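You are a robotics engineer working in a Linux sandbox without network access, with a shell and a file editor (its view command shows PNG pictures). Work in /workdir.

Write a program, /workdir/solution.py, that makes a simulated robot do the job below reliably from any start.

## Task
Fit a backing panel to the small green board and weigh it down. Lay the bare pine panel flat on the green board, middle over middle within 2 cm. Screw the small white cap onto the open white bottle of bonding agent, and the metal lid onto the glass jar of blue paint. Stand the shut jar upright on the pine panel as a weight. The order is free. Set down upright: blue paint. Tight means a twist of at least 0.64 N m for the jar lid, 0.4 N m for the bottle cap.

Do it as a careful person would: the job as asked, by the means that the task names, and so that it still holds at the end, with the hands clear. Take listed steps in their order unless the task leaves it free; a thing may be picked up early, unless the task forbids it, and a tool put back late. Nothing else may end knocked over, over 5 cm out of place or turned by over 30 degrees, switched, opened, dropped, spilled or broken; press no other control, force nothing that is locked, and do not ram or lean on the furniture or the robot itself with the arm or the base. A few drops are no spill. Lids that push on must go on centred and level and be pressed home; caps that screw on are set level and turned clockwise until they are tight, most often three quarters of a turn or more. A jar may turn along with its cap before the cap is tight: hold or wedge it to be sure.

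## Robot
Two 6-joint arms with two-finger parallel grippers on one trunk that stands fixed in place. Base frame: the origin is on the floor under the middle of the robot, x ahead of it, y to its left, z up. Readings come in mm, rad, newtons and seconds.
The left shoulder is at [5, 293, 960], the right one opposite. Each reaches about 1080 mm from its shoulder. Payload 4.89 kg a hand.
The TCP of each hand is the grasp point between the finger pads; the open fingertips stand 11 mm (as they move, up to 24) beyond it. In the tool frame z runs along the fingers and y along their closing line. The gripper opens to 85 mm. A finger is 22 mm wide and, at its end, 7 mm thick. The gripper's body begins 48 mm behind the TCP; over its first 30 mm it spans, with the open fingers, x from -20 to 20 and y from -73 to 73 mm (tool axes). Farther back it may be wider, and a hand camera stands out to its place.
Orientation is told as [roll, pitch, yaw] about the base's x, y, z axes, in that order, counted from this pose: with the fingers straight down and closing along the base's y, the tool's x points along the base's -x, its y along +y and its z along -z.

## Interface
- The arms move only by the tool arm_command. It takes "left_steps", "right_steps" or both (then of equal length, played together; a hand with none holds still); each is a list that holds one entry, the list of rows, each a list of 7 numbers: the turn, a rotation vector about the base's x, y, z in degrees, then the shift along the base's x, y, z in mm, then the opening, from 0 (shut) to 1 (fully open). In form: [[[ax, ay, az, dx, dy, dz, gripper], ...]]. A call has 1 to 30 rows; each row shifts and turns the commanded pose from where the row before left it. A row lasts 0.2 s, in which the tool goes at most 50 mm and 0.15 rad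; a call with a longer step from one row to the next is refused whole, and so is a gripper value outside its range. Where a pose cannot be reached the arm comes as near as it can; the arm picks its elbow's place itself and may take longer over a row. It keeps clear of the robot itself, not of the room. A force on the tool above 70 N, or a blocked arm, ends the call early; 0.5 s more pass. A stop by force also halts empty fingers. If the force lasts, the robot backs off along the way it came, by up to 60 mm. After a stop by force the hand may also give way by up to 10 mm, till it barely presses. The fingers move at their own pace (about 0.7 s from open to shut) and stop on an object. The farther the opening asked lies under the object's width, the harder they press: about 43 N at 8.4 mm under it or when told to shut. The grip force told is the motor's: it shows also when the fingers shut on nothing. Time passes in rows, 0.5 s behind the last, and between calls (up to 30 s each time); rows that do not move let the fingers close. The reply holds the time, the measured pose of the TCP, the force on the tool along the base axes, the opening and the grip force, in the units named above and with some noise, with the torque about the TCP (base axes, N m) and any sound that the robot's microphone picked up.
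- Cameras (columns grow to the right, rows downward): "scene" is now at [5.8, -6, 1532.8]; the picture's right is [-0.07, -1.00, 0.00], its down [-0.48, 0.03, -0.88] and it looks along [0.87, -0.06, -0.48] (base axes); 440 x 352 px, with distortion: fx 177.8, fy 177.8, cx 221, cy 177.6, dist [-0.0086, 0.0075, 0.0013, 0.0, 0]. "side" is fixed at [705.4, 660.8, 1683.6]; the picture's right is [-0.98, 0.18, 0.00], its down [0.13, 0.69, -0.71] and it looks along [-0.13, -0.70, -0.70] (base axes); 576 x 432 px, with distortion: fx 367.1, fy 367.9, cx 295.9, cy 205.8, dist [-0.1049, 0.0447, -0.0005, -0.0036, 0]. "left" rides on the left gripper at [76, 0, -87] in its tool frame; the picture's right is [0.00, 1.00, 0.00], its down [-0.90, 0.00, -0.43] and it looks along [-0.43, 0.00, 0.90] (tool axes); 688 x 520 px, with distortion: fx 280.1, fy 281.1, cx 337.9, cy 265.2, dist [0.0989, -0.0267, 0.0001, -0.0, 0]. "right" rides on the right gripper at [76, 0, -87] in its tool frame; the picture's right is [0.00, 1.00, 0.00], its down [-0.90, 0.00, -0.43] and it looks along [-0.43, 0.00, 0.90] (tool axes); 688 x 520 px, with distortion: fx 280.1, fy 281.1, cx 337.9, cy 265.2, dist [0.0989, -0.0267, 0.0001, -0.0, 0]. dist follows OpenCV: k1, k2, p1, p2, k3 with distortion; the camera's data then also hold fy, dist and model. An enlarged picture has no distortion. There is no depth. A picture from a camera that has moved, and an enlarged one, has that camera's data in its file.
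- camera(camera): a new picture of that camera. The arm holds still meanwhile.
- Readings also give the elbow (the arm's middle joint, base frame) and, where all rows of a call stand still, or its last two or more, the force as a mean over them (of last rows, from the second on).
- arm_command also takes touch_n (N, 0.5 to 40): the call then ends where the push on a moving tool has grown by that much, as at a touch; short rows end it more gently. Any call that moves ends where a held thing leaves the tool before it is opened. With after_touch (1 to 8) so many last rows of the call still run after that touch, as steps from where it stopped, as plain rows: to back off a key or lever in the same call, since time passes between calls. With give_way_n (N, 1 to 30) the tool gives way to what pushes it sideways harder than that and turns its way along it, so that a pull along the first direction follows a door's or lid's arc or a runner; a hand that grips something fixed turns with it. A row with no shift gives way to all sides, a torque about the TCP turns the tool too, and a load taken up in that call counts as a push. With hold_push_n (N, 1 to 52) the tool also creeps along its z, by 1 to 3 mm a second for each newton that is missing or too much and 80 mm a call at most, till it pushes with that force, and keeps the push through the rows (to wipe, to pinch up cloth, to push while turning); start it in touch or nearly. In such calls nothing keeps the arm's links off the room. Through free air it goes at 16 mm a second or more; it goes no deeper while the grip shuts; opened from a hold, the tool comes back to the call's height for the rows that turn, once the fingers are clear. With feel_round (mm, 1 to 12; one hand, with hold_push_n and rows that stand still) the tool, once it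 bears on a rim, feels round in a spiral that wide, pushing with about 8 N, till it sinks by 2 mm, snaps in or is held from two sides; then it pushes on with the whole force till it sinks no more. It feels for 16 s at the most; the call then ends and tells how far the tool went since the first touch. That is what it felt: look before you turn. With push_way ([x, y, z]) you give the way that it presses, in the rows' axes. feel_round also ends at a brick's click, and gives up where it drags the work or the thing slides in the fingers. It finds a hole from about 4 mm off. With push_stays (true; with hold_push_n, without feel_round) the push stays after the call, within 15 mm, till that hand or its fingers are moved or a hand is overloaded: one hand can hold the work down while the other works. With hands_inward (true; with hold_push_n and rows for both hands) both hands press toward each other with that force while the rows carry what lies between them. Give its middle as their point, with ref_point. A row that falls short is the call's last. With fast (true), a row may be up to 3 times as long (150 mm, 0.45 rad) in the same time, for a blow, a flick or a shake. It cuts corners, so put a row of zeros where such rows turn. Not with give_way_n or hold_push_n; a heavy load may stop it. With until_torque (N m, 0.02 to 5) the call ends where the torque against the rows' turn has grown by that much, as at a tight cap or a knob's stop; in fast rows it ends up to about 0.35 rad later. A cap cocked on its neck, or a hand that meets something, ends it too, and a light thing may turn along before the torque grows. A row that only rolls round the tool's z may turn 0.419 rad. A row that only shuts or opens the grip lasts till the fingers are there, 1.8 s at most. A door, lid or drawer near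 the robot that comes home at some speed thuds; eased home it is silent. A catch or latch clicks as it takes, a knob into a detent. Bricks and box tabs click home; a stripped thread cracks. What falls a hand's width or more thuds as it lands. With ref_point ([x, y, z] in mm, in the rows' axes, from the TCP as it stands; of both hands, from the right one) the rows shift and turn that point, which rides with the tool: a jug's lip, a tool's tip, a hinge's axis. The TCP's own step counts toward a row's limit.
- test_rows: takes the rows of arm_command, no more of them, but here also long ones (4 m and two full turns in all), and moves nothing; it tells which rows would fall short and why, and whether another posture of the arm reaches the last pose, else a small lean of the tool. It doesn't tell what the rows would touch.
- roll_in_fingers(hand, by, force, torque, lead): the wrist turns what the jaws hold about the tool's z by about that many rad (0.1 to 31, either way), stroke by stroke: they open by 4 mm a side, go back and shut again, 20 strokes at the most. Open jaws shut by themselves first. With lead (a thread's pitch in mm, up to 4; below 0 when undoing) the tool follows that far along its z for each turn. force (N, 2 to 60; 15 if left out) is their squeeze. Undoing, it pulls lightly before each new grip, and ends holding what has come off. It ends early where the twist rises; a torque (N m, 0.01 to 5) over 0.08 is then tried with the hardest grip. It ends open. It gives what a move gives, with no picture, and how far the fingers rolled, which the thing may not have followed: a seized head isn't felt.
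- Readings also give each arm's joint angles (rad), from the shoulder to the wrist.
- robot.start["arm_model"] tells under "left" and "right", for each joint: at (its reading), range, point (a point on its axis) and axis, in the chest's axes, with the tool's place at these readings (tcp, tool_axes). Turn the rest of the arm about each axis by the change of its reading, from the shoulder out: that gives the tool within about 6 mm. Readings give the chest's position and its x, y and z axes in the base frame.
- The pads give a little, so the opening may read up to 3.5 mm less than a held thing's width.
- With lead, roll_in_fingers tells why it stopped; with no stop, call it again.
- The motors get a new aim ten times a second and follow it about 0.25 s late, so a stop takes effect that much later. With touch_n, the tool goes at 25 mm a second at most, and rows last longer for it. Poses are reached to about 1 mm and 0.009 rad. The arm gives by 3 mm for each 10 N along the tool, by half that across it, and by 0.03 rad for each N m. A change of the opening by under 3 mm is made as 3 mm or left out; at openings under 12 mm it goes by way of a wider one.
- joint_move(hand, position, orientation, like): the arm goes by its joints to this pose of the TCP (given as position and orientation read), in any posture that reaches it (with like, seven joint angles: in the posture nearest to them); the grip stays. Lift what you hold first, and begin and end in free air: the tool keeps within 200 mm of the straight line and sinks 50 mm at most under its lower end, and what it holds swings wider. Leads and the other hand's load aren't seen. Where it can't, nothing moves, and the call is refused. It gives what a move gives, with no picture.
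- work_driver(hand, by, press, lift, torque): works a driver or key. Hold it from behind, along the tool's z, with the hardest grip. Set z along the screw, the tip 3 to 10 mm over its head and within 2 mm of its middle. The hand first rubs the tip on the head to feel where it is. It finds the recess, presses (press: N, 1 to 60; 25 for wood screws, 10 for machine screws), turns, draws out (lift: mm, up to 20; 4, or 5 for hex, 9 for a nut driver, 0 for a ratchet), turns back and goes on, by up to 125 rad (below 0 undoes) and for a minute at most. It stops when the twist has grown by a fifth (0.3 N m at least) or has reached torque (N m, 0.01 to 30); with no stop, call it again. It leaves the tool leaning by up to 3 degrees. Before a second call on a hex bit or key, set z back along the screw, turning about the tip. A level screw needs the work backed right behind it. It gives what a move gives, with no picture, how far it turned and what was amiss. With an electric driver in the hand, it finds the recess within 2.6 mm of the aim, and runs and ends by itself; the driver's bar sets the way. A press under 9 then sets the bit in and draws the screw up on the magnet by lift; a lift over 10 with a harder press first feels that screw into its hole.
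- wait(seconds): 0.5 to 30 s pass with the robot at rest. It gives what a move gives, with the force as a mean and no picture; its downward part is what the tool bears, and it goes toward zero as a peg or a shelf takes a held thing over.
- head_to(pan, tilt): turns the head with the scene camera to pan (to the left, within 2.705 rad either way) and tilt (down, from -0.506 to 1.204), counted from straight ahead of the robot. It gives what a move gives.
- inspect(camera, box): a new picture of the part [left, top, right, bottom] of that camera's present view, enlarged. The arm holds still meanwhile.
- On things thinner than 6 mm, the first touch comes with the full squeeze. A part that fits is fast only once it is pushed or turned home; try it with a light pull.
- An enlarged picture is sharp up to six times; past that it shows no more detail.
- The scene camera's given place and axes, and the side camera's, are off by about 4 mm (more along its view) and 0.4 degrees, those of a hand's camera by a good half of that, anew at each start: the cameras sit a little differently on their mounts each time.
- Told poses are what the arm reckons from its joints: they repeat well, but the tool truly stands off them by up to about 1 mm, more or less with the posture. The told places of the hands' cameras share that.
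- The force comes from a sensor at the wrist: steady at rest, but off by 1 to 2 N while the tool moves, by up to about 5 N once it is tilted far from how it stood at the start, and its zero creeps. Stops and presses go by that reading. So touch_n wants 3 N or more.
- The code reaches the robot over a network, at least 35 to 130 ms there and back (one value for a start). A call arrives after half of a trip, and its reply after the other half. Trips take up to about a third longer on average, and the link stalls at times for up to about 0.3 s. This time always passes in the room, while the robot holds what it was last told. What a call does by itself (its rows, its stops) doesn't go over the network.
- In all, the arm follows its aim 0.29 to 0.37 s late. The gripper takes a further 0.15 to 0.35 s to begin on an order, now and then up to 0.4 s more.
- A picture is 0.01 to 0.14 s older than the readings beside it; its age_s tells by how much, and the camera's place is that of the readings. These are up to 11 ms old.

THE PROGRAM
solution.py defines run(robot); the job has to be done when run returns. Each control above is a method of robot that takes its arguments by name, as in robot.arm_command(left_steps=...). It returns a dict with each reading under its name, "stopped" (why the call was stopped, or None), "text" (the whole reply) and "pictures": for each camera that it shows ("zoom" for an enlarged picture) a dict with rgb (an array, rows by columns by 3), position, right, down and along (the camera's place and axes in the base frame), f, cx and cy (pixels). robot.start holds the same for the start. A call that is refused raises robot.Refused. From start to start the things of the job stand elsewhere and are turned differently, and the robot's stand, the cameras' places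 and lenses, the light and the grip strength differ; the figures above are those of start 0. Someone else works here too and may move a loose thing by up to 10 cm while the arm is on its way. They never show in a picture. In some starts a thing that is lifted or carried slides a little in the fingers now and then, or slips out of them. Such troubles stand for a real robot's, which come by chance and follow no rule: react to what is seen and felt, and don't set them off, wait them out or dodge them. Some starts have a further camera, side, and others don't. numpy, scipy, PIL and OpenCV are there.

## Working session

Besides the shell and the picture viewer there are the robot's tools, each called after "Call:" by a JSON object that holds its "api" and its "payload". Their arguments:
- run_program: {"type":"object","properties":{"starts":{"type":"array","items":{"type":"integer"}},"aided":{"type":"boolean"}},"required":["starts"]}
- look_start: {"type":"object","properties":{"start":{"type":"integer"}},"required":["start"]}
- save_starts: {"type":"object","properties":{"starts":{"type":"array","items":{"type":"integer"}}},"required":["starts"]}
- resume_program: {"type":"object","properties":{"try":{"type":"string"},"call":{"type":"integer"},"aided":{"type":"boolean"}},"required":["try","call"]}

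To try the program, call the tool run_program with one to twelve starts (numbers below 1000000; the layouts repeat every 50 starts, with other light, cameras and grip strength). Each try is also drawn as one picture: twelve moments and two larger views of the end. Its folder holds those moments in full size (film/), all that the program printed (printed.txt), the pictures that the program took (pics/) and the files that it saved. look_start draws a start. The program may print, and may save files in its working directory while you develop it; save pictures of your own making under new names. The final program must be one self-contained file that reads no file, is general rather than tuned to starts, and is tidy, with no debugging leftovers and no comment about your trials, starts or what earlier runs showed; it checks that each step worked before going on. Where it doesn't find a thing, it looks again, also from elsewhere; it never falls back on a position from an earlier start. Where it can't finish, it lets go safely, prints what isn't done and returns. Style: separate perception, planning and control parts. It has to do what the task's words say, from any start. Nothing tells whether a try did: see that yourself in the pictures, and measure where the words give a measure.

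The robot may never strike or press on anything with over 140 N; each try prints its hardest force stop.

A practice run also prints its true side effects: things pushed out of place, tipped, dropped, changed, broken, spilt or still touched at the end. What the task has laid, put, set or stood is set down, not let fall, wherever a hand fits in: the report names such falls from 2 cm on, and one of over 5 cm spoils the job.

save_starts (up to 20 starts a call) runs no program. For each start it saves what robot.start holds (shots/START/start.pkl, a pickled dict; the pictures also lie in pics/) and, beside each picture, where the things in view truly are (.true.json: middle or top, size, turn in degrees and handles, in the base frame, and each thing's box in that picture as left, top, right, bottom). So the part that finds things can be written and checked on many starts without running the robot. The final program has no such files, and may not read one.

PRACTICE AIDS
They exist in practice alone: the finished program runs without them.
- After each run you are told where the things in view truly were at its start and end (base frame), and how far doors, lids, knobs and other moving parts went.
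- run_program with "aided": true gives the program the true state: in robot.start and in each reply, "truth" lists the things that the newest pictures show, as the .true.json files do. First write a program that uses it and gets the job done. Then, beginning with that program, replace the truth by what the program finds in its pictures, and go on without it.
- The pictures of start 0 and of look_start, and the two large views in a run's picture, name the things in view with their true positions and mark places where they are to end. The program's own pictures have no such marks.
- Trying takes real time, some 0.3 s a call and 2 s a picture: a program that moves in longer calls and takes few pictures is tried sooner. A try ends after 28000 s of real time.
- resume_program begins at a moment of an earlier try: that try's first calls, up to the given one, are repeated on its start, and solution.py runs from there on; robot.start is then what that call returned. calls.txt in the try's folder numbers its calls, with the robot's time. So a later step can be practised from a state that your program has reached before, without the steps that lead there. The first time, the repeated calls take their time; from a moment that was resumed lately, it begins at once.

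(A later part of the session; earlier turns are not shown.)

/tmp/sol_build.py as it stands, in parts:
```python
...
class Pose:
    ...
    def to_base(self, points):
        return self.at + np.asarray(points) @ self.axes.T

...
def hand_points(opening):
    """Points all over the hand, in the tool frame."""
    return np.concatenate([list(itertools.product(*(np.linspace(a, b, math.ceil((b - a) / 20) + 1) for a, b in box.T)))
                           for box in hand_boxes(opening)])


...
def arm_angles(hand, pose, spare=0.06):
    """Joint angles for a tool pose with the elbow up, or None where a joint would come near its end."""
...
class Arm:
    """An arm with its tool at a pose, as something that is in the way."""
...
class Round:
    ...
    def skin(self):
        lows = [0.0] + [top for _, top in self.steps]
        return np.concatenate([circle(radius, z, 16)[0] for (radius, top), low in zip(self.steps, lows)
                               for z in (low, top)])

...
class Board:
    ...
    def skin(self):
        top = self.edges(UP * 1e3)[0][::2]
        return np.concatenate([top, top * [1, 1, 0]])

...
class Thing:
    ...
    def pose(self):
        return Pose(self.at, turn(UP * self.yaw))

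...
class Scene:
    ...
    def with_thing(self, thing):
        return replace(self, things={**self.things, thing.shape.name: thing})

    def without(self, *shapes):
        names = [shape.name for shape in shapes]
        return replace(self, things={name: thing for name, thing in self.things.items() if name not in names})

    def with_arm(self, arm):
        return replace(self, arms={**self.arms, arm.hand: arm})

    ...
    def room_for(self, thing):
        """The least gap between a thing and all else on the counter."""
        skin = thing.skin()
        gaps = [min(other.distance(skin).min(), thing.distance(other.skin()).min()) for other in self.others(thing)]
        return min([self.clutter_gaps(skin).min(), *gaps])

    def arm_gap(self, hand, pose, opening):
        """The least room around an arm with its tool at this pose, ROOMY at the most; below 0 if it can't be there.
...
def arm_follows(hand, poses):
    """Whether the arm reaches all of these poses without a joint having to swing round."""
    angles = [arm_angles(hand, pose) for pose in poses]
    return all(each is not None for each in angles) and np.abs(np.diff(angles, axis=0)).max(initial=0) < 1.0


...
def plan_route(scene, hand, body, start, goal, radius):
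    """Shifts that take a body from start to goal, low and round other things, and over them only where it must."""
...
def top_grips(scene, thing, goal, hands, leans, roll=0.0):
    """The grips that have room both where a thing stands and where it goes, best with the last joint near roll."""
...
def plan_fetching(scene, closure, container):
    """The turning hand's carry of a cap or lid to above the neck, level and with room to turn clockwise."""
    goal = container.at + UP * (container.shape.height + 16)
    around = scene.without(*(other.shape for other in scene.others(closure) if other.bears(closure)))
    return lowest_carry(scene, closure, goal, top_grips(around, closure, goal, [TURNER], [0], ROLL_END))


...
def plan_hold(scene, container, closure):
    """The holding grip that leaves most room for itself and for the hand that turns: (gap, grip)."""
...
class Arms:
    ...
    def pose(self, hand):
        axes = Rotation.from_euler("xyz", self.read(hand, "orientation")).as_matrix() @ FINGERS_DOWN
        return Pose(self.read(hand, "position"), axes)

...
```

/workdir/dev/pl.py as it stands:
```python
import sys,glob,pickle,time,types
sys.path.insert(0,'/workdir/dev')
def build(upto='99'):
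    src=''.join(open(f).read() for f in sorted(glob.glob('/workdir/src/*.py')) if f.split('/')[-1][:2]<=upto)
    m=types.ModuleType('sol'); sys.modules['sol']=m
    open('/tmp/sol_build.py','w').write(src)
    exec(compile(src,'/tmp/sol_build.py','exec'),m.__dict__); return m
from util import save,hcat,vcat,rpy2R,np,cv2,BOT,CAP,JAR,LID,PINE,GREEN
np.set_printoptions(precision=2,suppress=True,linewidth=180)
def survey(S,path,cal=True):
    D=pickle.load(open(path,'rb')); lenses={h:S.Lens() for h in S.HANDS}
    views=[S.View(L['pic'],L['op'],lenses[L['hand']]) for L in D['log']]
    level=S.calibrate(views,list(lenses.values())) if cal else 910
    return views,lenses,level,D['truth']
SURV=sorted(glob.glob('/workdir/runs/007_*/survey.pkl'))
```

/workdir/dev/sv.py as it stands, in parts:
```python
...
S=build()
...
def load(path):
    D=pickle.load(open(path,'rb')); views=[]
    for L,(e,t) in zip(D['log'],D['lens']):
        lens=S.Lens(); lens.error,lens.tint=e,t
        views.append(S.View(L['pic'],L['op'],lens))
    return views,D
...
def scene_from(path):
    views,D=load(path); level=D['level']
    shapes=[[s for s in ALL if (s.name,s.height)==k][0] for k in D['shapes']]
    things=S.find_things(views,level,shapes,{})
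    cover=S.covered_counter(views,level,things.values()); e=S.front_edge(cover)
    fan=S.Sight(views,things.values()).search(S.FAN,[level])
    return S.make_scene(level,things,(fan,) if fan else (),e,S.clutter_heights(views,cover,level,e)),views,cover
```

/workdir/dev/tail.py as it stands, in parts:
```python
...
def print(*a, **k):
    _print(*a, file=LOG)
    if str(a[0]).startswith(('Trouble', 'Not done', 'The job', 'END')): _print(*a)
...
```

```bash
cd /workdir; cat src/15_things.py src/22_find.py; cat dev/dry.py
```

```text
# ======================================================================================================
# The things of the job
# ======================================================================================================

@dataclass(frozen=True)
class Round:
    """A round thing. Heights count from its foot."""
    name: str
    steps: tuple    # (radius, top height) of stacked cylinders that enclose it
    rims: tuple     # (radius, height) of circles that show whole from above
    bands: tuple    # (radius, height) of circles that show on the near side only
    flanks: tuple   # (radius, low, high) of straight walls
    pinch: tuple    # (width, lowest height) of the part by which it is carried
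    yaws = (0.0,)

    @property
    def radius(self):
        return self.steps[0][0]

    @property
    def height(self):
        return self.steps[-1][1]

    def distance(self, points):
        out, up = np.hypot(points[..., 0], points[..., 1]), points[..., 2]
        return np.min([box_distance(out - radius, np.maximum(up - top, -up)) for radius, top in self.steps], 0)

    def beside(self, points):
        """Distance from the outline, as seen from above."""
        return np.hypot(points[..., 0], points[..., 1]) - self.radius

    def skin(self):
        lows = [0.0] + [top for _, top in self.steps]
        return np.concatenate([circle(radius, z, 16)[0] for (radius, top), low in zip(self.steps, lows)
                               for z in (low, top)])

    def edges(self, eye):
        """Points and tangents of the edges that an eye sees."""
        parts = [circle(radius, z, 40) for radius, z in self.rims if eye[2] > z + 30]
        far = math.hypot(eye[0], eye[1])
        for radius, z in self.bands:
            points, tangents = circle(radius, z, 40)
            sight = eye - points
            near = (sight[:, :2] * points[:, :2]).sum(1) > 0.12 * radius * np.linalg.norm(sight, axis=1)
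            parts.append((points[near], tangents[near]))
        for (radius, low, high), way in itertools.product(self.flanks, (1, -1)):
            if far > 1.3 * radius:
                foot = radius * heading(math.atan2(eye[1], eye[0]) + way * math.acos(radius / far))
                parts.append(segment(foot + UP * low, foot + UP * high, int((high - low) / 5) + 2))
        return tuple(np.concatenate(part) for part in zip(*parts))


@dataclass(frozen=True)
class Fan(Round):
    """Known by its round foot; its head hangs where the forearms pass."""

    def distance(self, points):
        return np.minimum(super().distance(points), np.linalg.norm(points - UP * 265, axis=-1) - 140)


@dataclass(frozen=True)
class Board:
    name: str
    length: float = 160.0
    width: float = 89.0
    height: float = 19.0
    yaws = tuple(np.radians(np.arange(-90, 90, 10)))

    @property
    def radius(self):
        return math.hypot(self.length, self.width) / 2

    def distance(self, points):
        return box_distance(self.beside(points), np.abs(points[..., 2] - self.height / 2) - self.height / 2)

    def beside(self, points):
        return box_distance(np.abs(points[..., 0]) - self.length / 2, np.abs(points[..., 1]) - self.width / 2)

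    def skin(self):
        top = self.edges(UP * 1e3)[0][::2]
        return np.concatenate([top, top * [1, 1, 0]])

    def edges(self, eye):
        corners = np.array([[1, 1, 2], [-1, 1, 2], [-1, -1, 2], [1, -1, 2]]) * [self.length, self.width, self.height] / 2
        sides = list(zip(corners, np.roll(corners, 1, 0)))
        sides += [(a * [1, 1, 0], b * [1, 1, 0]) for a, b in sides if np.cross(b - a, eye - a)[2] > 30 * norm(b - a)]
        parts = [segment(a, b, int(norm(b - a) / 7)) for a, b in sides]
        return tuple(np.concatenate(part) for part in zip(*parts))


def box_distance(a, b):
    """Signed distance from a corner's inside, given how far a point lies beyond each of its two faces."""
    return np.hypot(np.maximum(a, 0), np.maximum(b, 0)) + np.minimum(np.maximum(a, b), 0)


def circle(radius, z, count):
    angles = np.arange(count) * 2 * math.pi / count
    cos, sin, flat = np.cos(angles), np.sin(angles), np.zeros(count)
    return np.column_stack([radius * cos, radius * sin, flat + z]), np.column_stack([-sin, cos, flat])


def segment(a, b, count):
    shares = (np.arange(count)[:, None] + 0.5) / count
    return a + (b - a) * shares, np.tile((b - a) / norm(b - a), (count, 1))


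PANEL = Board("pine panel")
BOARD = Board("green board")
CAP = Round("bottle cap", steps=((15, 16),), rims=((14.5, 16),), bands=((15, 0.5),), flanks=((15, 1, 14),),
            pinch=(30, 3))
LID = Round("jar lid", steps=((37, 15),), rims=((36.3, 15),), bands=((37, 0.5),), flanks=(), pinch=(74, 3))
BOTTLE = Round("bottle", steps=((29.5, 100), (24, 108), (15, 117), (12.2, 133)), rims=((10.6, 133),),
               bands=((29.5, 20), (29.5, 26), (29.5, 76), (29.5, 82)), flanks=((29.5, 5, 92), (12.2, 119, 132)),
               pinch=(24.4, 119))
JAR = Round("paint jar", steps=((41, 74), (38, 88), (34.3, 103)), rims=((38.5, 67), (37.3, 86.5)), bands=((38.5, 4),),
            flanks=((38.5, 6, 65),), pinch=(68.6, 87))
SHUT_BOTTLE = replace(BOTTLE, steps=BOTTLE.steps[:3] + ((15, 138),), rims=((14.5, 138),), flanks=BOTTLE.flanks[:1],
                      pinch=(57, 78))
SHUT_JAR = replace(JAR, steps=JAR.steps[:2] + ((37, 106.5),), rims=((36.3, 106.5),), pinch=(74, 82))
FAN = Fan("fan", steps=((105, 25),), rims=((105, 10),), bands=(), flanks=(), pinch=())
SHUT = {BOTTLE.name: SHUT_BOTTLE, JAR.name: SHUT_JAR}
CLOSURE = {BOTTLE.name: CAP, JAR.name: LID}


@dataclass(frozen=True)
class Thing:
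    """A shape that stands with the middle of its foot at a place."""
    shape: object
    at: np.ndarray
    yaw: float = 0.0

    @property
    def pose(self):
        return Pose(self.at, turn(UP * self.yaw))

    def distance(self, points):
        return self.shape.distance(self.pose.to_local(points))

    @property
    def top(self):
        return self.at[2] + self.shape.height

    def beside(self, points):
        return self.shape.beside(self.pose.to_local(points))

    def bears(self, other):
        return bool(self.beside(other.at) < 0 and other.at[2] > self.top - 15)

    def skin(self):
        return self.pose.to_base(self.shape.skin())

    def edges(self, eye):
        pose = self.pose
        points, tangents = self.shape.edges(pose.to_local(eye))
        return pose.to_base(points), tangents @ pose.axes.T


# ======================================================================================================
# Perception: finding things, first roughly by their colour, then exactly by their edges
# ======================================================================================================

SEARCH_GRID = Grid(3.0)
SURE = 0.44


def likeness(view, hue, spread):
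    return np.exp(-0.5 * (((view.hue - view.lens.tint - hue) / spread) ** 2).sum(2)).astype(np.float32)


def whiteness(view):
    around = cv2.medianBlur(cv2.resize((view.light * 40).astype(np.uint8), None, fx=0.125, fy=0.125), 21)
    brighter = view.light - cv2.resize(around, view.light.shape[::-1]) / np.float32(40)
    return ramp(brighter, 0.05, 0.4) * likeness(view, (-0.015, 0.03), 0.08)


def smoothness(view):
    detail = blur(np.abs(blur(view.light, 0.7) - blur(view.light, 2.0)), 1.5)
    return ramp(detail / np.median(detail[view.clear > 0]), 0.8, 0.35) * likeness(view, (0, -0.04), 0.08)


def bottle_colours(view):
    label = np.maximum(likeness(view, (-0.04, 0.06), 0.03), likeness(view, (-0.17, 0.06), 0.05))
    return 0.7 * label + 0.3 * whiteness(view)


# For each thing: what tells it from its surroundings, and the heights at which to look for that.
CUES = {
    PANEL: (lambda view: likeness(view, (0.15, -0.30), 0.08), (19,)),
    BOARD: (lambda view: likeness(view, (-0.13, -0.21), 0.06), (19,)),
    JAR: (lambda view: likeness(view, (-0.32, 0.17), 0.12), (5, 35, 65)),
    SHUT_JAR: (smoothness, (106,)),
    BOTTLE: (bottle_colours, (5, 50, 95)),
    SHUT_BOTTLE: (bottle_colours, (5, 50, 95)),
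    CAP: (whiteness, (16,)),
    LID: (smoothness, (15,)),
    FAN: (whiteness, (10,)),
}


def outline_distances(shape, yaw):
    """Distances from the shape's outline on a patch of the search grid around it."""
    span = np.arange(-int(shape.radius / 3) - 5, int(shape.radius / 3) + 6) * SEARCH_GRID.cell
    return Thing(shape, np.zeros(3), yaw).beside(np.stack(np.meshgrid(span, span, 0.0, indexing="ij"), -1)[:, :, 0])


class Sight:
    """Some views, and the solids that may hide things in them."""

    def __init__(self, views, solids=()):
        self.views, self.solids = list(views), list(solids)

    def cue_maps(self, cue, heights):
        """For each view and height: the cue on the search grid, and where it shows past hands and solids."""
        for view in self.views:
            values, shown = cue(view), view.clear.copy()
            for solid in self.solids:
                cv2.fillConvexPoly(shown, cv2.convexHull(view.project(solid.skin()).astype(np.int32)), 0.0)
            shown = cv2.erode(shown, np.ones((5, 5)))
            for height in heights:
                pixels = view.project(SEARCH_GRID.points(height))
                yield view.sample(values, pixels), view.sample(shown, pixels) > 0.99

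    def rough_places(self, shape, foot):
        """The places where the shape's cue best fills its outline and not its surroundings: (score, thing)."""
        cue, heights = CUES[shape]
        values, shows = map(np.array, zip(*self.cue_maps(cue, foot + np.array(heights))))
        mean, seen = (values * shows).sum(0) / np.maximum(shows.sum(0), 1), shows.any(0).astype(float)

        def average(stencil):
            kernel = stencil / stencil.sum()
            return cv2.filter2D(mean, -1, kernel) / np.maximum(cv2.filter2D(seen, -1, kernel), 0.6)

        distances = [outline_distances(shape, yaw) for yaw in shape.yaws]
        scores = np.array([average(gap < -2) - average((gap > 2) & (gap < 14)) for gap in distances])
        best = scores.max(0)
        peaks = np.argwhere((best == ndimage.maximum_filter(best, 9)) & (best > 0.12))
        return [(best[i, j], Thing(shape, np.append(SEARCH_GRID.xy[i, j], foot), shape.yaws[scores[:, i, j].argmax()]))
                for i, j in peaks]

    def edges(self, thing):
        """For each view, the thing's edge points that it shows: (view, points, tangents)."""
        for view in self.views:
            eye = view.camera.at
            points, tangents = thing.edges(eye)
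            seen = view.sees(view.project(points))
            way = points + (eye - points) * np.linspace(0.02, 0.6, 20)[:, None, None]
            for solid in self.solids:
                seen &= solid.distance(way).min(0) > -2
            if seen.sum() >= 8:
                yield view, points[seen], tangents[seen]

    def snap(self, thing, span):
        """Slide the thing on its level, by span at the most, to where its edges best meet those of the pictures."""
        steps = np.linspace(-span, span, 25)
        shifts = np.stack(np.meshgrid(steps, steps, 0.0), -1).reshape(-1, 3)
        best = (0.0, thing)
        for spin in np.radians([-4, -2, 0, 2, 4]) if isinstance(thing.shape, Board) else [0.0]:
            trial = replace(thing, yaw=thing.yaw + spin)
            score = np.zeros(len(shifts))
            for view, points, tangents in self.edges(trial):
                normals = view.across(points, tangents)[1]
                score += view.runs_along(view.project(points + shifts[:, None]), normals).sum(1)
            if score.max() > best[0]:
                best = (score.max(), replace(trial, at=trial.at + shifts[score.argmax()]))
        return best[1]

    def fit(self, thing, may_rise):
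        """Least-squares fit of the thing's place and turn to the nearest edges in the pictures."""
        def moved(step):
            spin = step[3] / 80 * isinstance(thing.shape, Board)
            return Thing(thing.shape, thing.at + step[:3] * [1, 1, may_rise], wrap(thing.yaw + spin, math.pi))

        def errors(step):
            pose = moved(step).pose
            across = [((view.project(pose.to_base(points)) - found) * normals).sum(1) * ramp(contrast, 0.05, 0.2) / 0.5
                      for view, points, found, normals, contrast in marks]
            return np.concatenate(across + [step / [5, 5, 3, 5]])

        step = np.zeros(4)
        for reach in (3.5, 2.0):
            marks = [(view, moved(step).pose.to_local(points), *view.nearest_edges(points, tangents, reach))
                     for view, points, tangents in self.edges(moved(step))]
            step = optimize.least_squares(errors, step, loss="soft_l1").x
        return moved(step)

    def support(self, thing):
        """How well the pictures show the thing's edges where it is held to be: about 0 by chance, 1 at best."""
        shown = [view.runs_along(*view.across(points, tangents)) for view, points, tangents in self.edges(thing)]
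        wanted = 0.5 * len(thing.edges(self.views[0].camera.at)[0])
        return sum(map(np.sum, shown)) / max(sum(map(len, shown)), wanted)

    def track(self, thing, span=12.0, rises=(0.0,)):
        """The thing as it shows near its expected place, and its support."""
        snapped = max((self.snap(replace(thing, at=thing.at + UP * rise), span) for rise in rises), key=self.support)
        fitted = self.fit(snapped, may_rise=len(rises) > 1)
        return fitted, self.support(fitted)

    def refine(self, thing):
        """A thing that has been gripped where it stood, and so is hardly off, as it shows; unchanged if it shows badly."""
        return self.best([self.fit(thing, may_rise=False)]) or thing

    def slid(self, thing):
        """A carried thing as it shows, if it has clearly slid in the fingers; else unchanged."""
        found, support = self.track(thing, 6.0, rises=(-4, -2, 0, 2, 4))
        return found if support > SURE and norm(found.at - thing.at) > 3 else thing

    def search(self, shape, feet, rises=(0.0,)):
        """The shape where it shows best, standing at one of these heights, or None where nothing is like it."""
        rough = [place for foot in feet for place in self.rough_places(shape, foot)]
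        rough.sort(key=lambda place: -place[0])
        tracked = [(*self.track(thing, rises=rises), colour) for colour, thing in rough[:7] if colour > 0.5 * rough[0][0]]
        found = [(support + 0.5 * colour, thing) for thing, support, colour in tracked if support > SURE]
        return max(found, key=lambda each: each[0])[1] if found else None

    def best(self, things):
        """The candidate that shows best, or None where none shows well enough."""
        best = max(filter(None, things), key=self.support, default=None)
        return best if best and self.support(best) > SURE else None

    def locate(self, thing):
        """The thing near its expected place, or elsewhere on the same level if it shows better there, or None."""
        return self.best([self.track(thing)[0], self.search(thing.shape, [thing.at[2]])])

    def board_under(self, panel, level):
        """The board that the panel lies on, by how much of its green top shows; with none, it is right underneath."""
        green, shows = map(np.array, zip(*self.cue_maps(CUES[BOARD][0], [level + BOARD.height])))
        evidence = ((green * shows).max(0) - 0.3) * shows.any(0)
        spins = np.radians(np.arange(-90, 90, 3))
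        scores = np.array([cv2.filter2D(evidence, -1, 1.0 * (outline_distances(BOARD, panel.yaw + spin) < 0))
                           - 20 * abs(spin) for spin in spins])
        scores -= 0.5 * np.linalg.norm(SEARCH_GRID.xy - panel.at[:2], axis=2)
        k, i, j = np.unravel_index(scores.argmax(), scores.shape)
        return Thing(BOARD, np.append(SEARCH_GRID.xy[i, j], level), wrap(panel.yaw + spins[k], math.pi))


def find_thing(views, level, shape, expected, others):
    """A thing on the counter, on one of the others, or where it is expected; None where it does not show."""
    sight, panel = Sight(views, others.values()), others.get(PANEL.name)
    if shape is BOARD and panel and abs(panel.at[2] - level - BOARD.height) < 5:
        return sight.board_under(panel, level)
    feet = {PANEL: (0, BOARD.height, 75), SHUT_JAR: (0, BOARD.height + PANEL.height)}.get(shape, (0,))
    rises = (-6, -3, 0, 3, 6) if shape is PANEL else (0,)
    thing = sight.best([sight.search(shape, level + np.array(feet), rises),
                        expected and sight.track(replace(expected, shape=shape), rises=rises)[0]])
    if thing is None and shape in CLOSURE.values():
        tops = [Thing(shape, other.at + UP * (other.shape.height - 9 * isinstance(other.shape, Round)))
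                for other in others.values() if isinstance(other.shape, Board) or CLOSURE.get(other.shape.name) is shape]
        thing = Sight(views).best([Sight(views).track(top, span=20, rises=(-3, 0, 4, 9))[0] for top in tops]
                                  + [sight.search(shape, [top.at[2]]) for top in tops])
    return thing


def find_things(views, level, shapes, expected):
    """The things of these shapes that the views show, by name. Tall ones come first, as they hide parts of others."""
    things = {}
    for shape in shapes:
        thing = find_thing(views, level, shape, expected.get(shape.name), things)
        if thing:
            things[shape.name] = thing
    return things


"""Kinematic dry run of the whole job on surveyed scenes with things displaced at random."""
from sv import *
import collections, os, math
from multiprocessing import Pool
def scenes():
    if os.path.exists('/tmp/scenes.pkl'): return pickle.load(open('/tmp/scenes.pkl','rb'))
    out={}
    for p in sorted(glob.glob('/workdir/runs/01[78]_*/009_survey.pkl')+glob.glob('/workdir/runs/02[08]_*/009_survey.pkl')+glob.glob('/workdir/runs/03[1-9]_*/009_survey.pkl')):
        k=int(p.split('/')[3].split('start')[1])%50
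        if k in out: continue
        sc=scene_from(p)[0]
        out[k]=(sc.level,{n:(t.at,t.yaw) for n,t in sc.things.items() if n!='stand'},sc.fixtures[0].at,sc.edge,sc.clutter)
    pickle.dump(out,open('/tmp/scenes.pkl','wb')); return out
import inspect
S.__file__='/tmp/sol_build.py'
_ns=dict(S.__dict__); exec(inspect.getsource(S.arm_angles).replace('0.98','0.998').replace('< 0.3','< 0.1'),_ns); TRUE_IK=_ns['arm_angles']
class FakeArms:
    def __init__(s): s.p=dict(S.HOME); s.asked=dict.fromkeys(S.HANDS,85.); s.minlift=[]
    def pose(s,h): return s.p[h]
    def opening(s,h): return s.asked[h]
    def follow(s,paths,**o):
        for h,poses in paths.items():
            if any(TRUE_IK(h,q,spare=0) is None for q in poses): raise S.Trouble('UNREACHABLE')
            s.p[h]=poses[-1]
        if o.get('touch_n')==10: s.log.append('<TIGHT HOME>')
    def move(s,goals,step=30,**o): s.follow({h:S.line(s.p[h],g) for h,g in goals.items()})
    approach=settle=move
    def feel_along(s,hands,shift):
        for h in hands: s.p[h]=s.p[h]+shift*(1-min(10,S.norm(shift)/2)/S.norm(shift))
        return True
    def rest(s): pass
    def read(s,h,n): return np.zeros(3)
    def set_opening(s,h,o): s.asked[h]=o
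    def holds(s,h,w): return True
    def play(s,*a,**k): pass
class W(S.Worker):
    def look(s,h): return []
    def locate(s,v,t): return t
    def set_on(s,c,cl):
        s.arms.move({'left':s.arms.pose('left')+S.UP*-40}); return 0
    def run_down(s,c,h): return 0
    def tighten(s,*a): pass
S.Pinch.press=lambda s:None; S.Pinch.holds=lambda s:True
S.Sight.refine=lambda s,t:t
S.Sight.board_under=lambda s,p,l:S.Thing(S.BOARD,p.at-S.UP*19,s.yaw)
SH={s.name:s for s in ALL[:6]}
def displace(sc,name,rng):
    t=sc.things[name]
    for _ in range(200):
        n=replace(t,at=t.at+rng.uniform(40,100)*S.heading(rng.uniform(0,6.283)))
        if sc.room_for(n)>15 and n.skin()[:,0].min()>sc.edge+3 and n.at[0]<985: return sc.with_thing(n)
    return sc
def one(a):
    k,seed=a; level,th,fan,edge,cl=SC[k]; rng=np.random.default_rng(seed*100+k); t0=time.time()
    S.VARIETY=np.random.default_rng(seed)
    sc=S.make_scene(level,{n:S.Thing(SH[n],*v) for n,v in th.items()},(S.Thing(S.FAN,fan),),edge,cl)
    log=[]
    if seed:
        name=rng.choice(['green board','green board','bottle','paint jar','jar lid','bottle cap']); sc=displace(sc,name,rng); log.append(f'[{name} {sc.things[name].at[:2].round()}]')
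    job=S.Job.__new__(S.Job); job.arms=FakeArms(); job.arms.log=log; job.worker=W(job.arms); job.shut=set(); job.failures=collections.Counter(); job.scene=job.worker.planned=sc
    def survey():
        job.worker.go_home(); job.arms.asked=dict.fromkeys(S.HANDS,85.); job.scene=job.worker.planned; S.Sight.yaw=job.scene[S.BOARD].yaw
    job.survey=survey; do=job.do
    def do2(p):
        log.append(p.thing.shape.name[-3:] if isinstance(p,S.Carry) else 'shut' if isinstance(p,S.Shutting) else 'via' if p.stopover else 'lay%d'%round(np.degrees(p.skew)))
        do(p)
    job.do=do2; S.print=lambda *x:log.append(f'<{x[1]}>')
    for _ in range(S.ROUNDS):
        if not job.advance(): break
    un=[u for u in job.undone()]
    odd=un or any(x[0]=='<' for x in log) or len(log)>9
    if odd: print(k,seed,' '.join(x for i,x in enumerate(log) if i==0 or x!=log[i-1])[:330],'NOTDONE' if [u for u in un if u!=S.TIDYING] else '',un or '',round(time.time()-t0),flush=True)
    return 'fail' if [u for u in un if u!=S.TIDYING] else 'odd' if odd else 'ok'
SC=scenes()
if __name__=='__main__':
    jobs=[(k,s) for s in range(int(sys.argv[1]),int(sys.argv[2])) for k in SC]
    with Pool(2) as P: print(collections.Counter(P.map(one,jobs,1)))
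```

```bash
cd /workdir; ls runs | tail -30; cat dev/sv.py; cat dev/steps.sh; dev/steps.sh runs/031*57* | head -40
```

```text
026_start324
026_start74
027_start73
027_start74
027_start76
027_start78
028_start101
028_start124
028_start126
028_start128
028_start159
028_start174
028_start176
028_start201
028_start209
028_start226
028_start276
028_start75
029_start201
030_start201
031_start178
031_start251
031_start301
031_start57
031_start58
031_start60
031_start61
031_start62
031_start63
031_start70
from pl import *
S=build()
from dataclasses import replace
from functools import partial
def load(path):
    D=pickle.load(open(path,'rb')); views=[]
    for L,(e,t) in zip(D['log'],D['lens']):
        lens=S.Lens(); lens.error,lens.tint=e,t
        views.append(S.View(L['pic'],L['op'],lens))
    return views,D
ALL=[S.BOTTLE,S.JAR,S.PANEL,S.BOARD,S.CAP,S.LID,S.SHUT_BOTTLE,S.SHUT_JAR]
def scene_from(path):
    views,D=load(path); level=D['level']
    shapes=[[s for s in ALL if (s.name,s.height)==k][0] for k in D['shapes']]
    things=S.find_things(views,level,shapes,{})
    cover=S.covered_counter(views,level,things.values()); e=S.front_edge(cover)
    fan=S.Sight(views,things.values()).search(S.FAN,[level])
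    return S.make_scene(level,things,(fan,) if fan else (),e,S.clutter_heights(views,cover,level,e)),views,cover
#!/bin/bash
# one line of steps per run
for d in "$@"; do echo -n "$(basename $d): "; grep -E '^(STEP|Trouble|SURVEY.*MISS|Not done)|depths|torques' $d/log.txt | awk '/^STEP carry/{printf "%s:%s/%s ", $3=="paint"?"J":"B", $(NF-2), $NF; next} /^STEP lay/{printf "lay "; next} /^STEP shut/{printf "shut "; next} /depths/{printf "(%s>%s ", $2,$4; next} /torques/{gsub(/\]/,""); printf "%s) ", $NF; next} {printf "<<%s>> ", substr($0,1,70)}'; echo " feel=$(grep -c feel_round $d/log.txt)"; done
031_start57: lay J:right/30 J:right/0 J:left/0 J:right/0 J:right/0 J:right/0 J:left/0 J:right/0 J:right/0 J:left/0 J:right/0 J:right/0 J:left/0 J:right/0 shut (8.6>11.6 0.96) J:left/0 B:right/15 shut (7.9>12.8 0.57) B:left/0  feel=0
```

```bash
cd /workdir; grep -E '^(STEP|Trouble|SURVEY)|^  (bottle|paint|pine|green|jar)' runs/031_start57/log.txt | head -70; ls runs/031_start57/*.pkl | head -30
```

```text
SURVEY #9 t7 level 911.5 cpu 3.8  
  bottle [708.15 -12.12 911.45] 0.78 err [ 0.15 -0.12  1.45]
  paint jar [927.47   2.98 911.45] 0.55 err [-0.53 -2.02  1.45]
  pine panel [ 670.33 -300.04  985.57] 0.82 err [ 0.33 -0.04  0.57] dyaw 0.0
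  green board [698.56 241.45 911.45] 0.69 err [ 0.56 -0.55  1.45] dyaw 0.6
  bottle cap [ 650.47 -100.13  911.45] 0.79 err [ 0.47 -0.13  1.45]
  jar lid [630.53  99.9  911.45] 0.80 err [ 0.53 -0.1   1.45]
STEP lay [20. 28.]  0.0 None fan [ 860.54 -652.95  911.45]
SURVEY #44 t77 level 911.5 cpu 6.6  
  bottle [708.14 -12.51 911.45] 0.78 err [ 0.14 -0.51  1.45]
  paint jar [927.91   2.39 911.45] 0.55 err [-0.09 -2.61  1.45]
  pine panel [699.12 243.52 929.87] 0.85 err [ 0.12 -0.48  0.87] dyaw -0.3
  green board [699.   245.   911.45] 0.43 err [1.   3.   1.45] dyaw 0.7
  bottle cap [ 650.53 -100.3   911.45] 0.79 err [ 0.53 -0.3   1.45]
  jar lid [630.47  99.69 911.45] 0.80 err [ 0.47 -0.31  1.45]
STEP carry paint jar [927.91   2.39 911.45] -> [ 609.   -165.    911.45] right lean 30
SURVEY #69 t132 level 911.5 cpu 6.7  
  bottle [708.05 -12.3  911.45] 0.78 err [ 0.05 -0.3   1.45]
  paint jar [ 608.45 -165.71  911.45] 0.70 err [1.45 0.29 1.45]
  pine panel [698.97 243.53 930.04] 0.85 err [-0.03 -0.47  1.04] dyaw -0.4
  green board [699.   245.   911.45] 0.43 err [1.   3.   1.45] dyaw 0.6
  bottle cap [ 650.51 -100.01  911.45] 0.64 err [ 0.51 -0.01  1.45]
  jar lid [630.36  99.73 911.45] 0.80 err [ 0.36 -0.27  1.45]
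STEP carry paint jar [ 608.45 -165.71  911.45] -> [ 609.   -165.    911.45] right lean 0
SURVEY #92 t182 level 911.5 cpu 6.2  
  bottle [708.18 -12.56 911.45] 0.79 err [ 0.18 -0.56  1.45]
  paint jar [ 609.94 -164.67  911.45] 0.70 err [0.94 0.33 1.45]
  pine panel [699.11 243.53 929.95] 0.85 err [ 0.11 -0.47  0.95] dyaw -0.3
  green board [699.   245.   911.45] 0.42 err [1.   3.   1.45] dyaw 0.7
  bottle cap [ 650.58 -100.12  911.45] 0.66 err [ 0.58 -0.12  1.45]
  jar lid [630.51  99.62 911.45] 0.81 err [ 0.51 -0.38  1.45]
STEP carry paint jar [ 609.94 -164.67  911.45] -> [ 610.5  -165.    911.45] left lean 0
SURVEY #116 t236 level 911.5 cpu 5.4  
  bottle [708.19 -12.36 911.45] 0.78 err [ 0.19 -0.36  1.45]
  paint jar [ 611.02 -164.09  911.45] 0.71 err [ 1.02 -0.09  1.45]
  pine panel [699.14 243.54 929.61] 0.85 err [ 0.14 -0.46  0.61] dyaw -0.4
  green board [699.   245.   911.45] 0.43 err [1.   3.   1.45] dyaw 0.6
  bottle cap [650.54 -99.99 911.45] 0.64 err [0.54 0.01 1.45]
  jar lid [630.41  99.66 911.45] 0.80 err [ 0.41 -0.34  1.45]
STEP carry paint jar [ 611.02 -164.09  911.45] -> [ 609.   -165.    911.45] right lean 0
SURVEY #140 t286 level 911.5 cpu 5.7  
  bottle [708.36 -12.21 911.45] 0.77 err [ 0.36 -0.21  1.45]
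  paint jar [ 609.37 -165.55  911.45] 0.70 err [1.37 0.45 1.45]
  pine panel [699.19 243.6  929.96] 0.85 err [ 0.19 -0.4   0.96] dyaw -0.4
  green board [699.   245.   911.45] 0.43 err [1.   3.   1.45] dyaw 0.6
  bottle cap [650.61 -99.95 911.45] 0.64 err [0.61 0.05 1.45]
  jar lid [630.55  99.84 911.45] 0.80 err [ 0.55 -0.16  1.45]
STEP carry paint jar [ 609.37 -165.55  911.45] -> [ 609.   -165.    911.45] right lean 0
SURVEY #164 t336 level 911.5 cpu 5.9  
  bottle [708.12 -12.26 911.45] 0.77 err [ 0.12 -0.26  1.45]
  paint jar [ 609.01 -164.83  911.45] 0.70 err [1.01 0.17 1.45]
  pine panel [699.07 243.6  929.9 ] 0.85 err [ 0.07 -0.4   0.9 ] dyaw -0.3
  green board [699.   245.   911.45] 0.43 err [1.   3.   1.45] dyaw 0.7
  bottle cap [ 650.36 -100.09  911.45] 0.64 err [ 0.36 -0.09  1.45]
  jar lid [630.44  99.87 911.45] 0.80 err [ 0.44 -0.13  1.45]
STEP carry paint jar [ 609.01 -164.83  911.45] -> [ 609.   -165.    911.45] right lean 0
SURVEY #187 t386 level 911.5 cpu 6.2  
  bottle [708.25 -12.24 911.45] 0.77 err [ 0.25 -0.24  1.45]
  paint jar [ 610.31 -165.5   911.45] 0.71 err [ 1.31 -0.5   1.45]
  pine panel [699.28 243.6  929.7 ] 0.85 err [ 0.28 -0.4   0.7 ] dyaw -0.4
  green board [699.   245.   911.45] 0.43 err [1.   3.   1.45] dyaw 0.6
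  bottle cap [ 650.56 -100.05  911.45] 0.65 err [ 0.56 -0.05  1.45]
  jar lid [630.54  99.84 911.45] 0.79 err [ 0.54 -0.16  1.45]
STEP carry paint jar [ 610.31 -165.5   911.45] -> [ 607.5  -165.    911.45] left lean 0
SURVEY #211 t440 level 911.5 cpu 6.2  
  bottle [708.09 -12.27 911.45] 0.78 err [ 0.09 -0.27  1.45]
  paint jar [ 607.96 -165.19  911.45] 0.70 err [ 0.96 -0.19  1.45]
  pine panel [698.97 243.64 929.85] 0.85 err [-0.03 -0.36  0.85] dyaw -0.3
  green board [699.   245.   911.45] 0.42 err [1.   3.   1.45] dyaw 0.7
  bottle cap [650.41 -99.9  911.45] 0.65 err [0.41 0.1  1.45]
runs/031_start57/009_survey.pkl
runs/031_start57/014_look.pkl
runs/031_start57/027_look.pkl
runs/031_start57/031_look.pkl
runs/031_start57/044_survey.pkl
runs/031_start57/047_look.pkl
runs/031_start57/069_survey.pkl
runs/031_start57/072_look.pkl
runs/031_start57/092_survey.pkl
runs/031_start57/095_look.pkl
runs/031_start57/116_survey.pkl
runs/031_start57/119_look.pkl
runs/031_start57/140_survey.pkl
runs/031_start57/143_look.pkl
runs/031_start57/164_survey.pkl
runs/031_start57/167_look.pkl
runs/031_start57/187_survey.pkl
runs/031_start57/190_look.pkl
runs/031_start57/211_survey.pkl
runs/031_start57/214_look.pkl
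runs/031_start57/234_survey.pkl
runs/031_start57/237_look.pkl
runs/031_start57/257_survey.pkl
runs/031_start57/260_look.pkl
runs/031_start57/282_survey.pkl
runs/031_start57/285_look.pkl
runs/031_start57/306_survey.pkl
runs/031_start57/309_look.pkl
runs/031_start57/330_survey.pkl
runs/031_start57/333_look.pkl
```

```bash
cd /workdir/dev; cat > q8.py <<'E'
from sv import *
sc=scene_from('/workdir/runs/031_start57/069_survey.pkl')[0]
j=sc[S.JAR]
print(sc.edge,j.at)
for dy in (-3,-1,0,1,3):
  for dx in (-2,0,2):
    t=replace(j,at=j.at+[dx,dy,0])
    try:
        g,h=S.plan_hold(sc,t,S.LID); r='hold %.1f'%g
        S.plan_fetching(sc.with_thing(t).with_arm(S.Arm(S.HOLDER,h.pose,h.width)),sc[S.LID],t); r+=' ok'
    except S.NoWay as e: r=str(e)
    print(dx,dy,r)
for y in np.arange(-240,241,15.):
    t=replace(j,at=np.array([sc.edge+69,y,sc.level]))
    try: g=S.plan_hold(sc,t,S.LID)[0]
    except S.NoWay: g=None
    print(y,round(sc.room_for(t),1),g)
E
python q8.py
```

```text
540.0 [ 608.45 -165.71  911.45]
-2 -3 no way to carry the jar lid
0 -3 hold 25.0 ok
2 -3 no way to carry the jar lid
-2 -1 hold 25.0 ok
0 -1 hold 25.0 ok
2 -1 hold 25.0 ok
-2 0 no way to carry the jar lid
0 0 no way to carry the jar lid
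2 0 no way to carry the jar lid
-2 1 no way to carry the jar lid
0 1 hold 25.0 ok
2 1 no way to carry the jar lid
-2 3 hold 25.0 ok
0 3 hold 25.0 ok
2 3 no way to carry the jar lid
-240.0 5.0 None
-225.0 15.8 None
-210.0 28.3 None
-195.0 39.1 25.0
-180.0 34.2 25.0
-165.0 21.4 25.0
-150.0 9.1 25.0
-135.0 -1.6 25.0
-120.0 -9.9 25.0
-105.0 -14.0 25.0
-90.0 -13.0 25.0
-75.0 -7.3 25.0
-60.0 1.7 20.169893244587854
-45.0 13.1 15.1431367566111
-30.0 25.6 11.444307083133307
-15.0 28.6 10.86739785801798
0.0 24.9 10.702126883326327
15.0 10.0 14.401661279949892
30.0 -4.7 15.932957369427754
45.0 -15.0 15.932957369427754
60.0 -15.0 15.932957369427754
75.0 -15.0 15.932957369427754
90.0 -15.0 16.30296615630831
105.0 -15.0 15.932957369427754
120.0 -15.0 15.932957369427754
135.0 -15.0 15.932957369427754
150.0 -15.0 15.932957369427754
165.0 -9.1 15.932957369427754
180.0 -8.7 14.255613886650558
195.0 -21.9 16.00842081463213
210.0 -34.7 16.100860605164318
225.0 -33.1 19.840375802833897
240.0 -31.4 9.422588985627847
```

```bash
cd /workdir/dev; cat > q8.py <<'E'
from sv import *
sc=scene_from('/workdir/runs/031_start57/069_survey.pkl')[0]
j=sc[S.JAR]
for dx,dy in ((0,0),(0,1)):
    t=replace(j,at=j.at+[dx,dy,0])
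    g,h=S.plan_hold(sc,t,S.LID)
    s2=sc.with_thing(t).with_arm(S.Arm(S.HOLDER,h.pose,h.width)); lid=sc[S.LID]
    goal=t.at+S.UP*(t.shape.height+16)
    grips=S.top_grips(s2,lid,goal,['left'],[0],S.ROLL_END)
    print(len(grips), 'hold yaw', np.degrees(np.arctan2(h.pose.axes[1,2],h.pose.axes[0,2])))
    for gr in grips[:8]:
        s3=s2.without(S.LID); w=74
        body=np.concatenate([lid.skin(),gr.pose.to_base(S.hand_points(w))])
        sh=S.plan_route(s3,'left',body,lid.at,goal,37)
        gaps=[s3.arm_gap('left',gr.pose+x,w) for x in sh]
        k=int(np.argmin(gaps))
        print(round(S.arm_angles('left',gr.pose)[5],2),np.round(min(gaps),1),k,len(sh),(lid.at+sh[k]).round(), S.arm_follows('left',[gr.pose+x for x in sh[::3]]))
    print((lid.at+sh).round()[:, :].T); print(np.round(gaps))
E
python q8.py
```

```text
21 hold yaw 9.999999999999998
0.31 -99.0 24 59 [866.  20. 923.] False
1.09 -99.0 28 60 [850.   0. 923.] False
0.57 -99.0 24 61 [866.  30. 923.] False
-0.22 -99.0 24 59 [859.  10. 923.] False
0.83 -99.0 26 61 [860.  20. 923.] False
1.35 -99.0 29 59 [840. -20. 923.] False
0.04 -99.0 23 58 [859.  10. 923.] False
-2.57 -99.0 27 56 [830. -30. 923.] False
[[ 630.  641.  650.  660.  670.  680.  690.  700.  710.  720.  730.  740.  750.  760.  770.  780.  790.  800.  810.  819.  826.  829.  830.  830.  830.  830.  830.  830.  830.
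   830.  830.  830.  829.  826.  819.  810.  800.  790.  780.  770.  760.  750.  740.  730.  720.  710.  700.  690.  680.  670.  660.  650.  640.  630.  621.  608.]
 [ 100.  110.  116.  119.  120.  120.  120.  120.  120.  119.  116.  112.  107.  100.   93.   87.   79.   70.   60.   50.   40.   30.   20.   10.    0.  -10.  -20.  -30.  -40.
   -50.  -60.  -70.  -80.  -90. -100. -110. -120. -130. -140. -150. -159. -166. -169. -170. -170. -170. -170. -170. -170. -170. -170. -170. -170. -170. -169. -166.]
 [ 923.  923.  923.  923.  923.  923.  923.  923.  923.  923.  923.  923.  923.  923.  923.  923.  923.  923.  923.  923.  923.  923.  923.  923.  923.  923.  923.  923.  923.
   923.  923.  923.  923.  923.  923.  923.  923.  923.  923.  928.  943.  958.  973.  988. 1003. 1018. 1033. 1033. 1033. 1033. 1033. 1033. 1033. 1034. 1049. 1049.]]
[ 25.  25.  23.  20.  18.  18.  17.  17.  16.  16.  16.  18.  20.  24.  25.  25.  25.  25.  25.  25.  25.  25.  25.  25.  25.  25.  25. -99. -99. -99. -99. -99. -99. -99. -99.
 -99. -99. -99. -99. -99. -99. -99. -99. -99. -99. -99. -99. -99. -99.  25.  23.  22.  22.  23.  25.  25.]
21 hold yaw 9.999999999999998
1.35 16.3 11 28 [591.   0. 938.] True
0.57 -99.0 24 59 [866.  30. 923.] False
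1.09 -99.0 28 60 [850.   0. 923.] False
-0.48 -99.0 26 61 [850.   0. 923.] False
0.83 -99.0 26 61 [860.  20. 923.] False
0.04 -99.0 23 58 [859.  10. 923.] False
0.31 -99.0 24 58 [866.  20. 923.] False
-0.22 -99.0 24 59 [859.  10. 923.] False
[[ 630.  641.  650.  660.  670.  680.  690.  700.  710.  720.  730.  740.  750.  760.  770.  780.  790.  800.  810.  820.  830.  840.  849.  856.  859.  860.  860.  860.  860.
   860.  860.  860.  859.  856.  849.  840.  830.  820.  810.  800.  790.  780.  770.  760.  750.  740.  730.  720.  710.  700.  690.  680.  670.  660.  650.  640.  630.  621.
   608.]
 [ 100.  107.  109.  110.  110.  110.  110.  110.  110.  110.  110.  109.  107.  102.   97.   92.   87.   79.   70.   60.   50.   40.   30.   20.   10.    0.  -10.  -20.  -30.
   -40.  -50.  -60.  -70.  -80.  -90. -100. -110. -120. -130. -139. -146. -149. -150. -150. -150. -150. -150. -151. -153. -157. -159. -160. -160. -160. -160. -160. -160. -162.
  -165.]
 [ 923.  923.  923.  923.  923.  923.  923.  923.  923.  923.  923.  923.  923.  923.  923.  923.  923.  923.  923.  923.  923.  923.  923.  923.  923.  923.  923.  923.  923.
   923.  923.  923.  923.  923.  923.  923.  923.  923.  923.  923.  923.  923.  928.  943.  958.  973.  988. 1003. 1018. 1033. 1033. 1033. 1033. 1033. 1033. 1033. 1034. 1049.
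  1049.]]
[ 25.  25.  25.  25.  25.  24.  23.  22.  21.  20.  20.  19.  20.  23.  24.  25.  25.  25.  25.  25.  25.  25.  25.  25. -99. -99. -99. -99. -99. -99. -99. -99. -99. -99. -99.
 -99. -99. -99. -99. -99. -99. -99. -99. -99. -99. -99. -99. -99. -99. -99. -99.  25.  23.  22.  22.  22.  23.  25.  25.]
```

```bash
cd /workdir; cat dev/sub.py; sed -n 1,46p src/23_room.py; grep -n "class Grid" -A28 src/*.py | head -50; ls runs/031_start57 | grep -v pkl
```

```text
def sub(path,*pairs):
    path='/workdir/src/'+path if not path.startswith('/') else path
    s=open(path).read()
    for a,b in pairs:
        if isinstance(a,tuple):
            i=s.index(a[0]); j=s.index(a[1],i) if a[1] else len(s); s=s[:i]+b+s[j:]
        else:
            assert a in s,(path,a); s=s.replace(a,b)
    open(path,'w').write(s)
# ======================================================================================================
# Perception: the counter's front edge and whatever else stands on the counter
# ======================================================================================================

ROOM_GRID = Grid(5.0)


def covered_counter(views, level, things):
    """For each view a map of the counter: -1 where it shows bare, 1 where something unknown covers it, else 0."""
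    laid = [grain(view, level) for view in views]
    for view, (_, seen) in zip(views, laid):
        hidden = np.zeros(GRAIN_GRID.shape, np.uint8)
        for thing in things:
            shadow = view.on_level(view.camera.to_local(thing.skin()), level)
            cells = (shadow[:, 1::-1] - GRAIN_GRID.LOW[::-1]) / GRAIN_GRID.cell
            cv2.fillConvexPoly(hidden, cv2.convexHull(cells.astype(np.int32)), 1)
        seen &= cv2.dilate(hidden, np.ones((15, 15))) == 0
    power = [blur(fine * fine, 5) + 0.003 ** 2 for fine, _ in laid]
    agreement = np.full((len(views), *GRAIN_GRID.shape), -np.inf, np.float32)
    for a, b in itertools.combinations(range(len(views)), 2):
        alike = blur(laid[a][0] * laid[b][0], 5) / np.sqrt(power[a] * power[b])
        alike[~(laid[a][1] & laid[b][1])] = -np.inf
        agreement[[a, b]] = np.maximum(agreement[[a, b]], alike)
    bare = [cv2.morphologyEx((own > 0.5).astype(np.uint8), cv2.MORPH_OPEN, np.ones((15, 15))) > 0 for own in agreement]
    return np.where(bare, -1, np.isfinite(agreement)).astype(np.int8)


def front_edge(cover):
    """The x at which the bare counter begins."""
    share = (cover < 0).any(0)[:, 200:-200].mean(1)
    return GRAIN_GRID.xy[np.argmax(share > 0.4), 0, 0]


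def clutter_heights(views, cover, level, edge):
    """How high each cell may be filled: space counts as empty once bare counter is seen through it."""
    heights = np.zeros(ROOM_GRID.shape)
    filled = ROOM_GRID.xy[..., 0] > edge + 25
    for height in np.arange(5, 200, 10):
        points = ROOM_GRID.points(level + height)
        votes = np.array([own[GRAIN_GRID.index(view.on_level(view.camera.to_local(points), level))]
                          for view, own in zip(views, cover)])
        filled &= (votes >= 0).all(0) & ((votes > 0).sum(0) >= 2)
        heights[filled] = height + 5
    return ndimage.grey_closing(ndimage.grey_opening(heights, size=(4, 4)), size=(5, 5))


src/20_view.py:124:class Grid:
src/20_view.py-125-    """Square cells over the part of the counter that the arms can reach."""
src/20_view.py-126-    LOW, HIGH = np.array([480.0, -760.0]), np.array([1100.0, 640.0])
src/20_view.py-127-
src/20_view.py-128-    def __init__(self, cell):
src/20_view.py-129-        self.cell = cell
src/20_view.py-130-        xs, ys = (np.arange(a, b, cell) for a, b in zip(self.LOW, self.HIGH))
src/20_view.py-131-        self.xy = np.stack(np.meshgrid(xs, ys, indexing="ij"), -1)
src/20_view.py-132-        self.shape = self.xy.shape[:2]
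src/20_view.py-133-
src/20_view.py-134-    def points(self, level):
src/20_view.py-135-        return np.dstack([self.xy, np.full(self.shape, level)])
src/20_view.py-136-
src/20_view.py-137-    def index(self, xy):
src/20_view.py-138-        cells = np.rint((np.asarray(xy)[..., :2] - self.LOW) / self.cell).astype(int)
src/20_view.py-139-        return tuple(np.moveaxis(np.clip(cells, 0, np.array(self.shape) - 1), -1, 0))
src/20_view.py-140-
src/20_view.py-141-
calls.txt
film
film.png
log.txt
pics
printed.txt
solution.py
```

```bash
cd /workdir; cat runs/031_start57/printed.txt; head -c 1500 runs/031_start57/calls.txt; ls runs/031_start57/film runs/031_start57/pics | head -40; python - <<'E'
import pickle,glob
for d in ('031_start57','031_start70'):
    for p in sorted(glob.glob(f'/workdir/runs/{d}/*.pkl'))[:8]:
        D=pickle.load(open(p,'rb'))
        print(p[-28:],[(k,v['centre'],v['yaw']) for k,v in D['truth'].items() if 'spong' in k or 'pine' in k])
E
```

```text
The job is done.
END t 1177.0 cpu 231
1 2.1 s arm_command
2 2.1 s camera
3 2.2 s camera
4 4.0 s arm_command
5 4.1 s camera
6 4.1 s camera
7 7.4 s arm_command
8 7.4 s camera
9 7.5 s camera
10 15.4 s arm_command
11 22.8 s arm_command
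12 26.5 s arm_command
13 26.5 s camera
14 26.6 s camera
15 28.2 s arm_command
16 32.9 s arm_command
17 34.1 s arm_command
18 35.1 s wait
19 37.0 s arm_command
20 38.0 s wait
21 39.4 s arm_command
22 40.9 s arm_command
23 47.6 s arm_command
24 48.4 s arm_command
25 49.5 s wait
26 49.5 s camera
27 49.5 s camera
28 53.0 s arm_command
29 55.2 s arm_command
30 55.3 s camera
31 55.4 s camera
32 58.2 s arm_command
33 60.2 s arm_command
34 63.9 s arm_command
35 69.8 s arm_command
36 71.6 s arm_command
37 71.6 s camera
38 71.7 s camera
39 73.5 s arm_command
40 73.6 s camera
41 73.6 s camera
42 76.9 s arm_command
43 76.9 s camera
44 77.0 s camera
45 86.8 s arm_command
46 96.1 s arm_command
47 96.2 s camera
48 97.3 s arm_command
49 101.2 s arm_command
50 102.6 s arm_command
51 103.9 s arm_command
52 110.6 s arm_command
53 111.4 s arm_command
54 112.5 s arm_command
55 114.4 s arm_command
56 115.4 s arm_command
57 117.9 s arm_command
58 119.3 s arm_command
59 121.8 s arm_command
60 124.6 s arm_command
61 126.5 s arm_command
62 126.5 s camera
63 126.5 s camera
64 128.4 s arm_command
65 128.4 s camera
66 128.5 s camera
67 131.8 s arm_command
68 131.8 s camera
69 131.8 s camera
70 141.8 s arm_command
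71 151.5 s arm_command
72 151.6 s camera
73 152.7 s arm_command
74 156.6 s arm_command
75 158.4 s arm_runs/031_start57/film:
00_0s.png
01_39s.png
02_77s.png
03_125s.png
04_181s.png
05_259s.png
06_417s.png
07_576s.png
08_762s.png
09_894s.png
10_1050s.png
11_1177s.png

runs/031_start57/pics:
000_left.json
000_left.png
000_right.json
000_right.png
000_scene.json
000_scene.png
000_side.json
000_side.png
002_left.json
002_left.png
003_right.json
003_right.png
005_left.json
005_left.png
006_right.json
006_right.png
009_left.json
009_left.png
010_right.json
010_right.png
016_left.json
016_left.png
017_right.json
017_right.png
033_left.jsonTraceback (most recent call last):
  File "<stdin>", line 5, in <module>
KeyError: 'yaw'
```

```bash
cd /workdir; python - <<'E'
import pickle,glob
for d in ('031_start57','031_start70'):
    last=None
    for p in sorted(glob.glob(f'/workdir/runs/{d}/*.pkl')):
        D=pickle.load(open(p,'rb'))
        r=[(k,v['centre'],v.get('size'),v.get('yaw')) for k,v in D['truth'].items() if 'spong' in k]
        if r!=last: print(p[-28:],r)
        last=r
    print(list(D['truth']))
E
```

```text
s/031_start57/009_survey.pkl [('sponge', [658.0, 370.0, 926.0], None, None)]
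s/031_start57/044_survey.pkl [('sponge', [658.0, 374.0, 926.0], None, None)]
['pine sample board', 'green sample board', 'spare bonding agent bottle', 'blue paint jar', 'jar lid', 'bottle cap', 'wax polish tin', 'sponge', 'desk fan vanes', 'grey mixing cup', 'desk fan speed dial', 'cleaner spray bottle trigger', 'cleaner spray bottle', 'top right counter drawer', 'funnel', 'hand brush', 'desk fan', 'desk fan cord', 'second right counter drawer', 'wax polish tin lid', 'left counter cupboard door']
s/031_start70/009_survey.pkl [('sponge', [658.0, 420.0, 926.0], None, None)]
s/031_start70/044_survey.pkl [('sponge', [658.0, 423.0, 926.0], None, None)]
['pine sample board', 'green sample board', 'spare bonding agent bottle', 'blue paint jar', 'wax polish tin', 'sponge', 'desk fan vanes', 'jar lid', 'grey mixing cup', 'desk fan speed dial', 'desk fan', 'bottle cap', 'cleaner spray bottle trigger', 'cleaner spray bottle', 'top right counter drawer', 'funnel', 'hand brush', 'desk fan cord', 'second right counter drawer', 'wax polish tin lid', 'left counter cupboard door']
```

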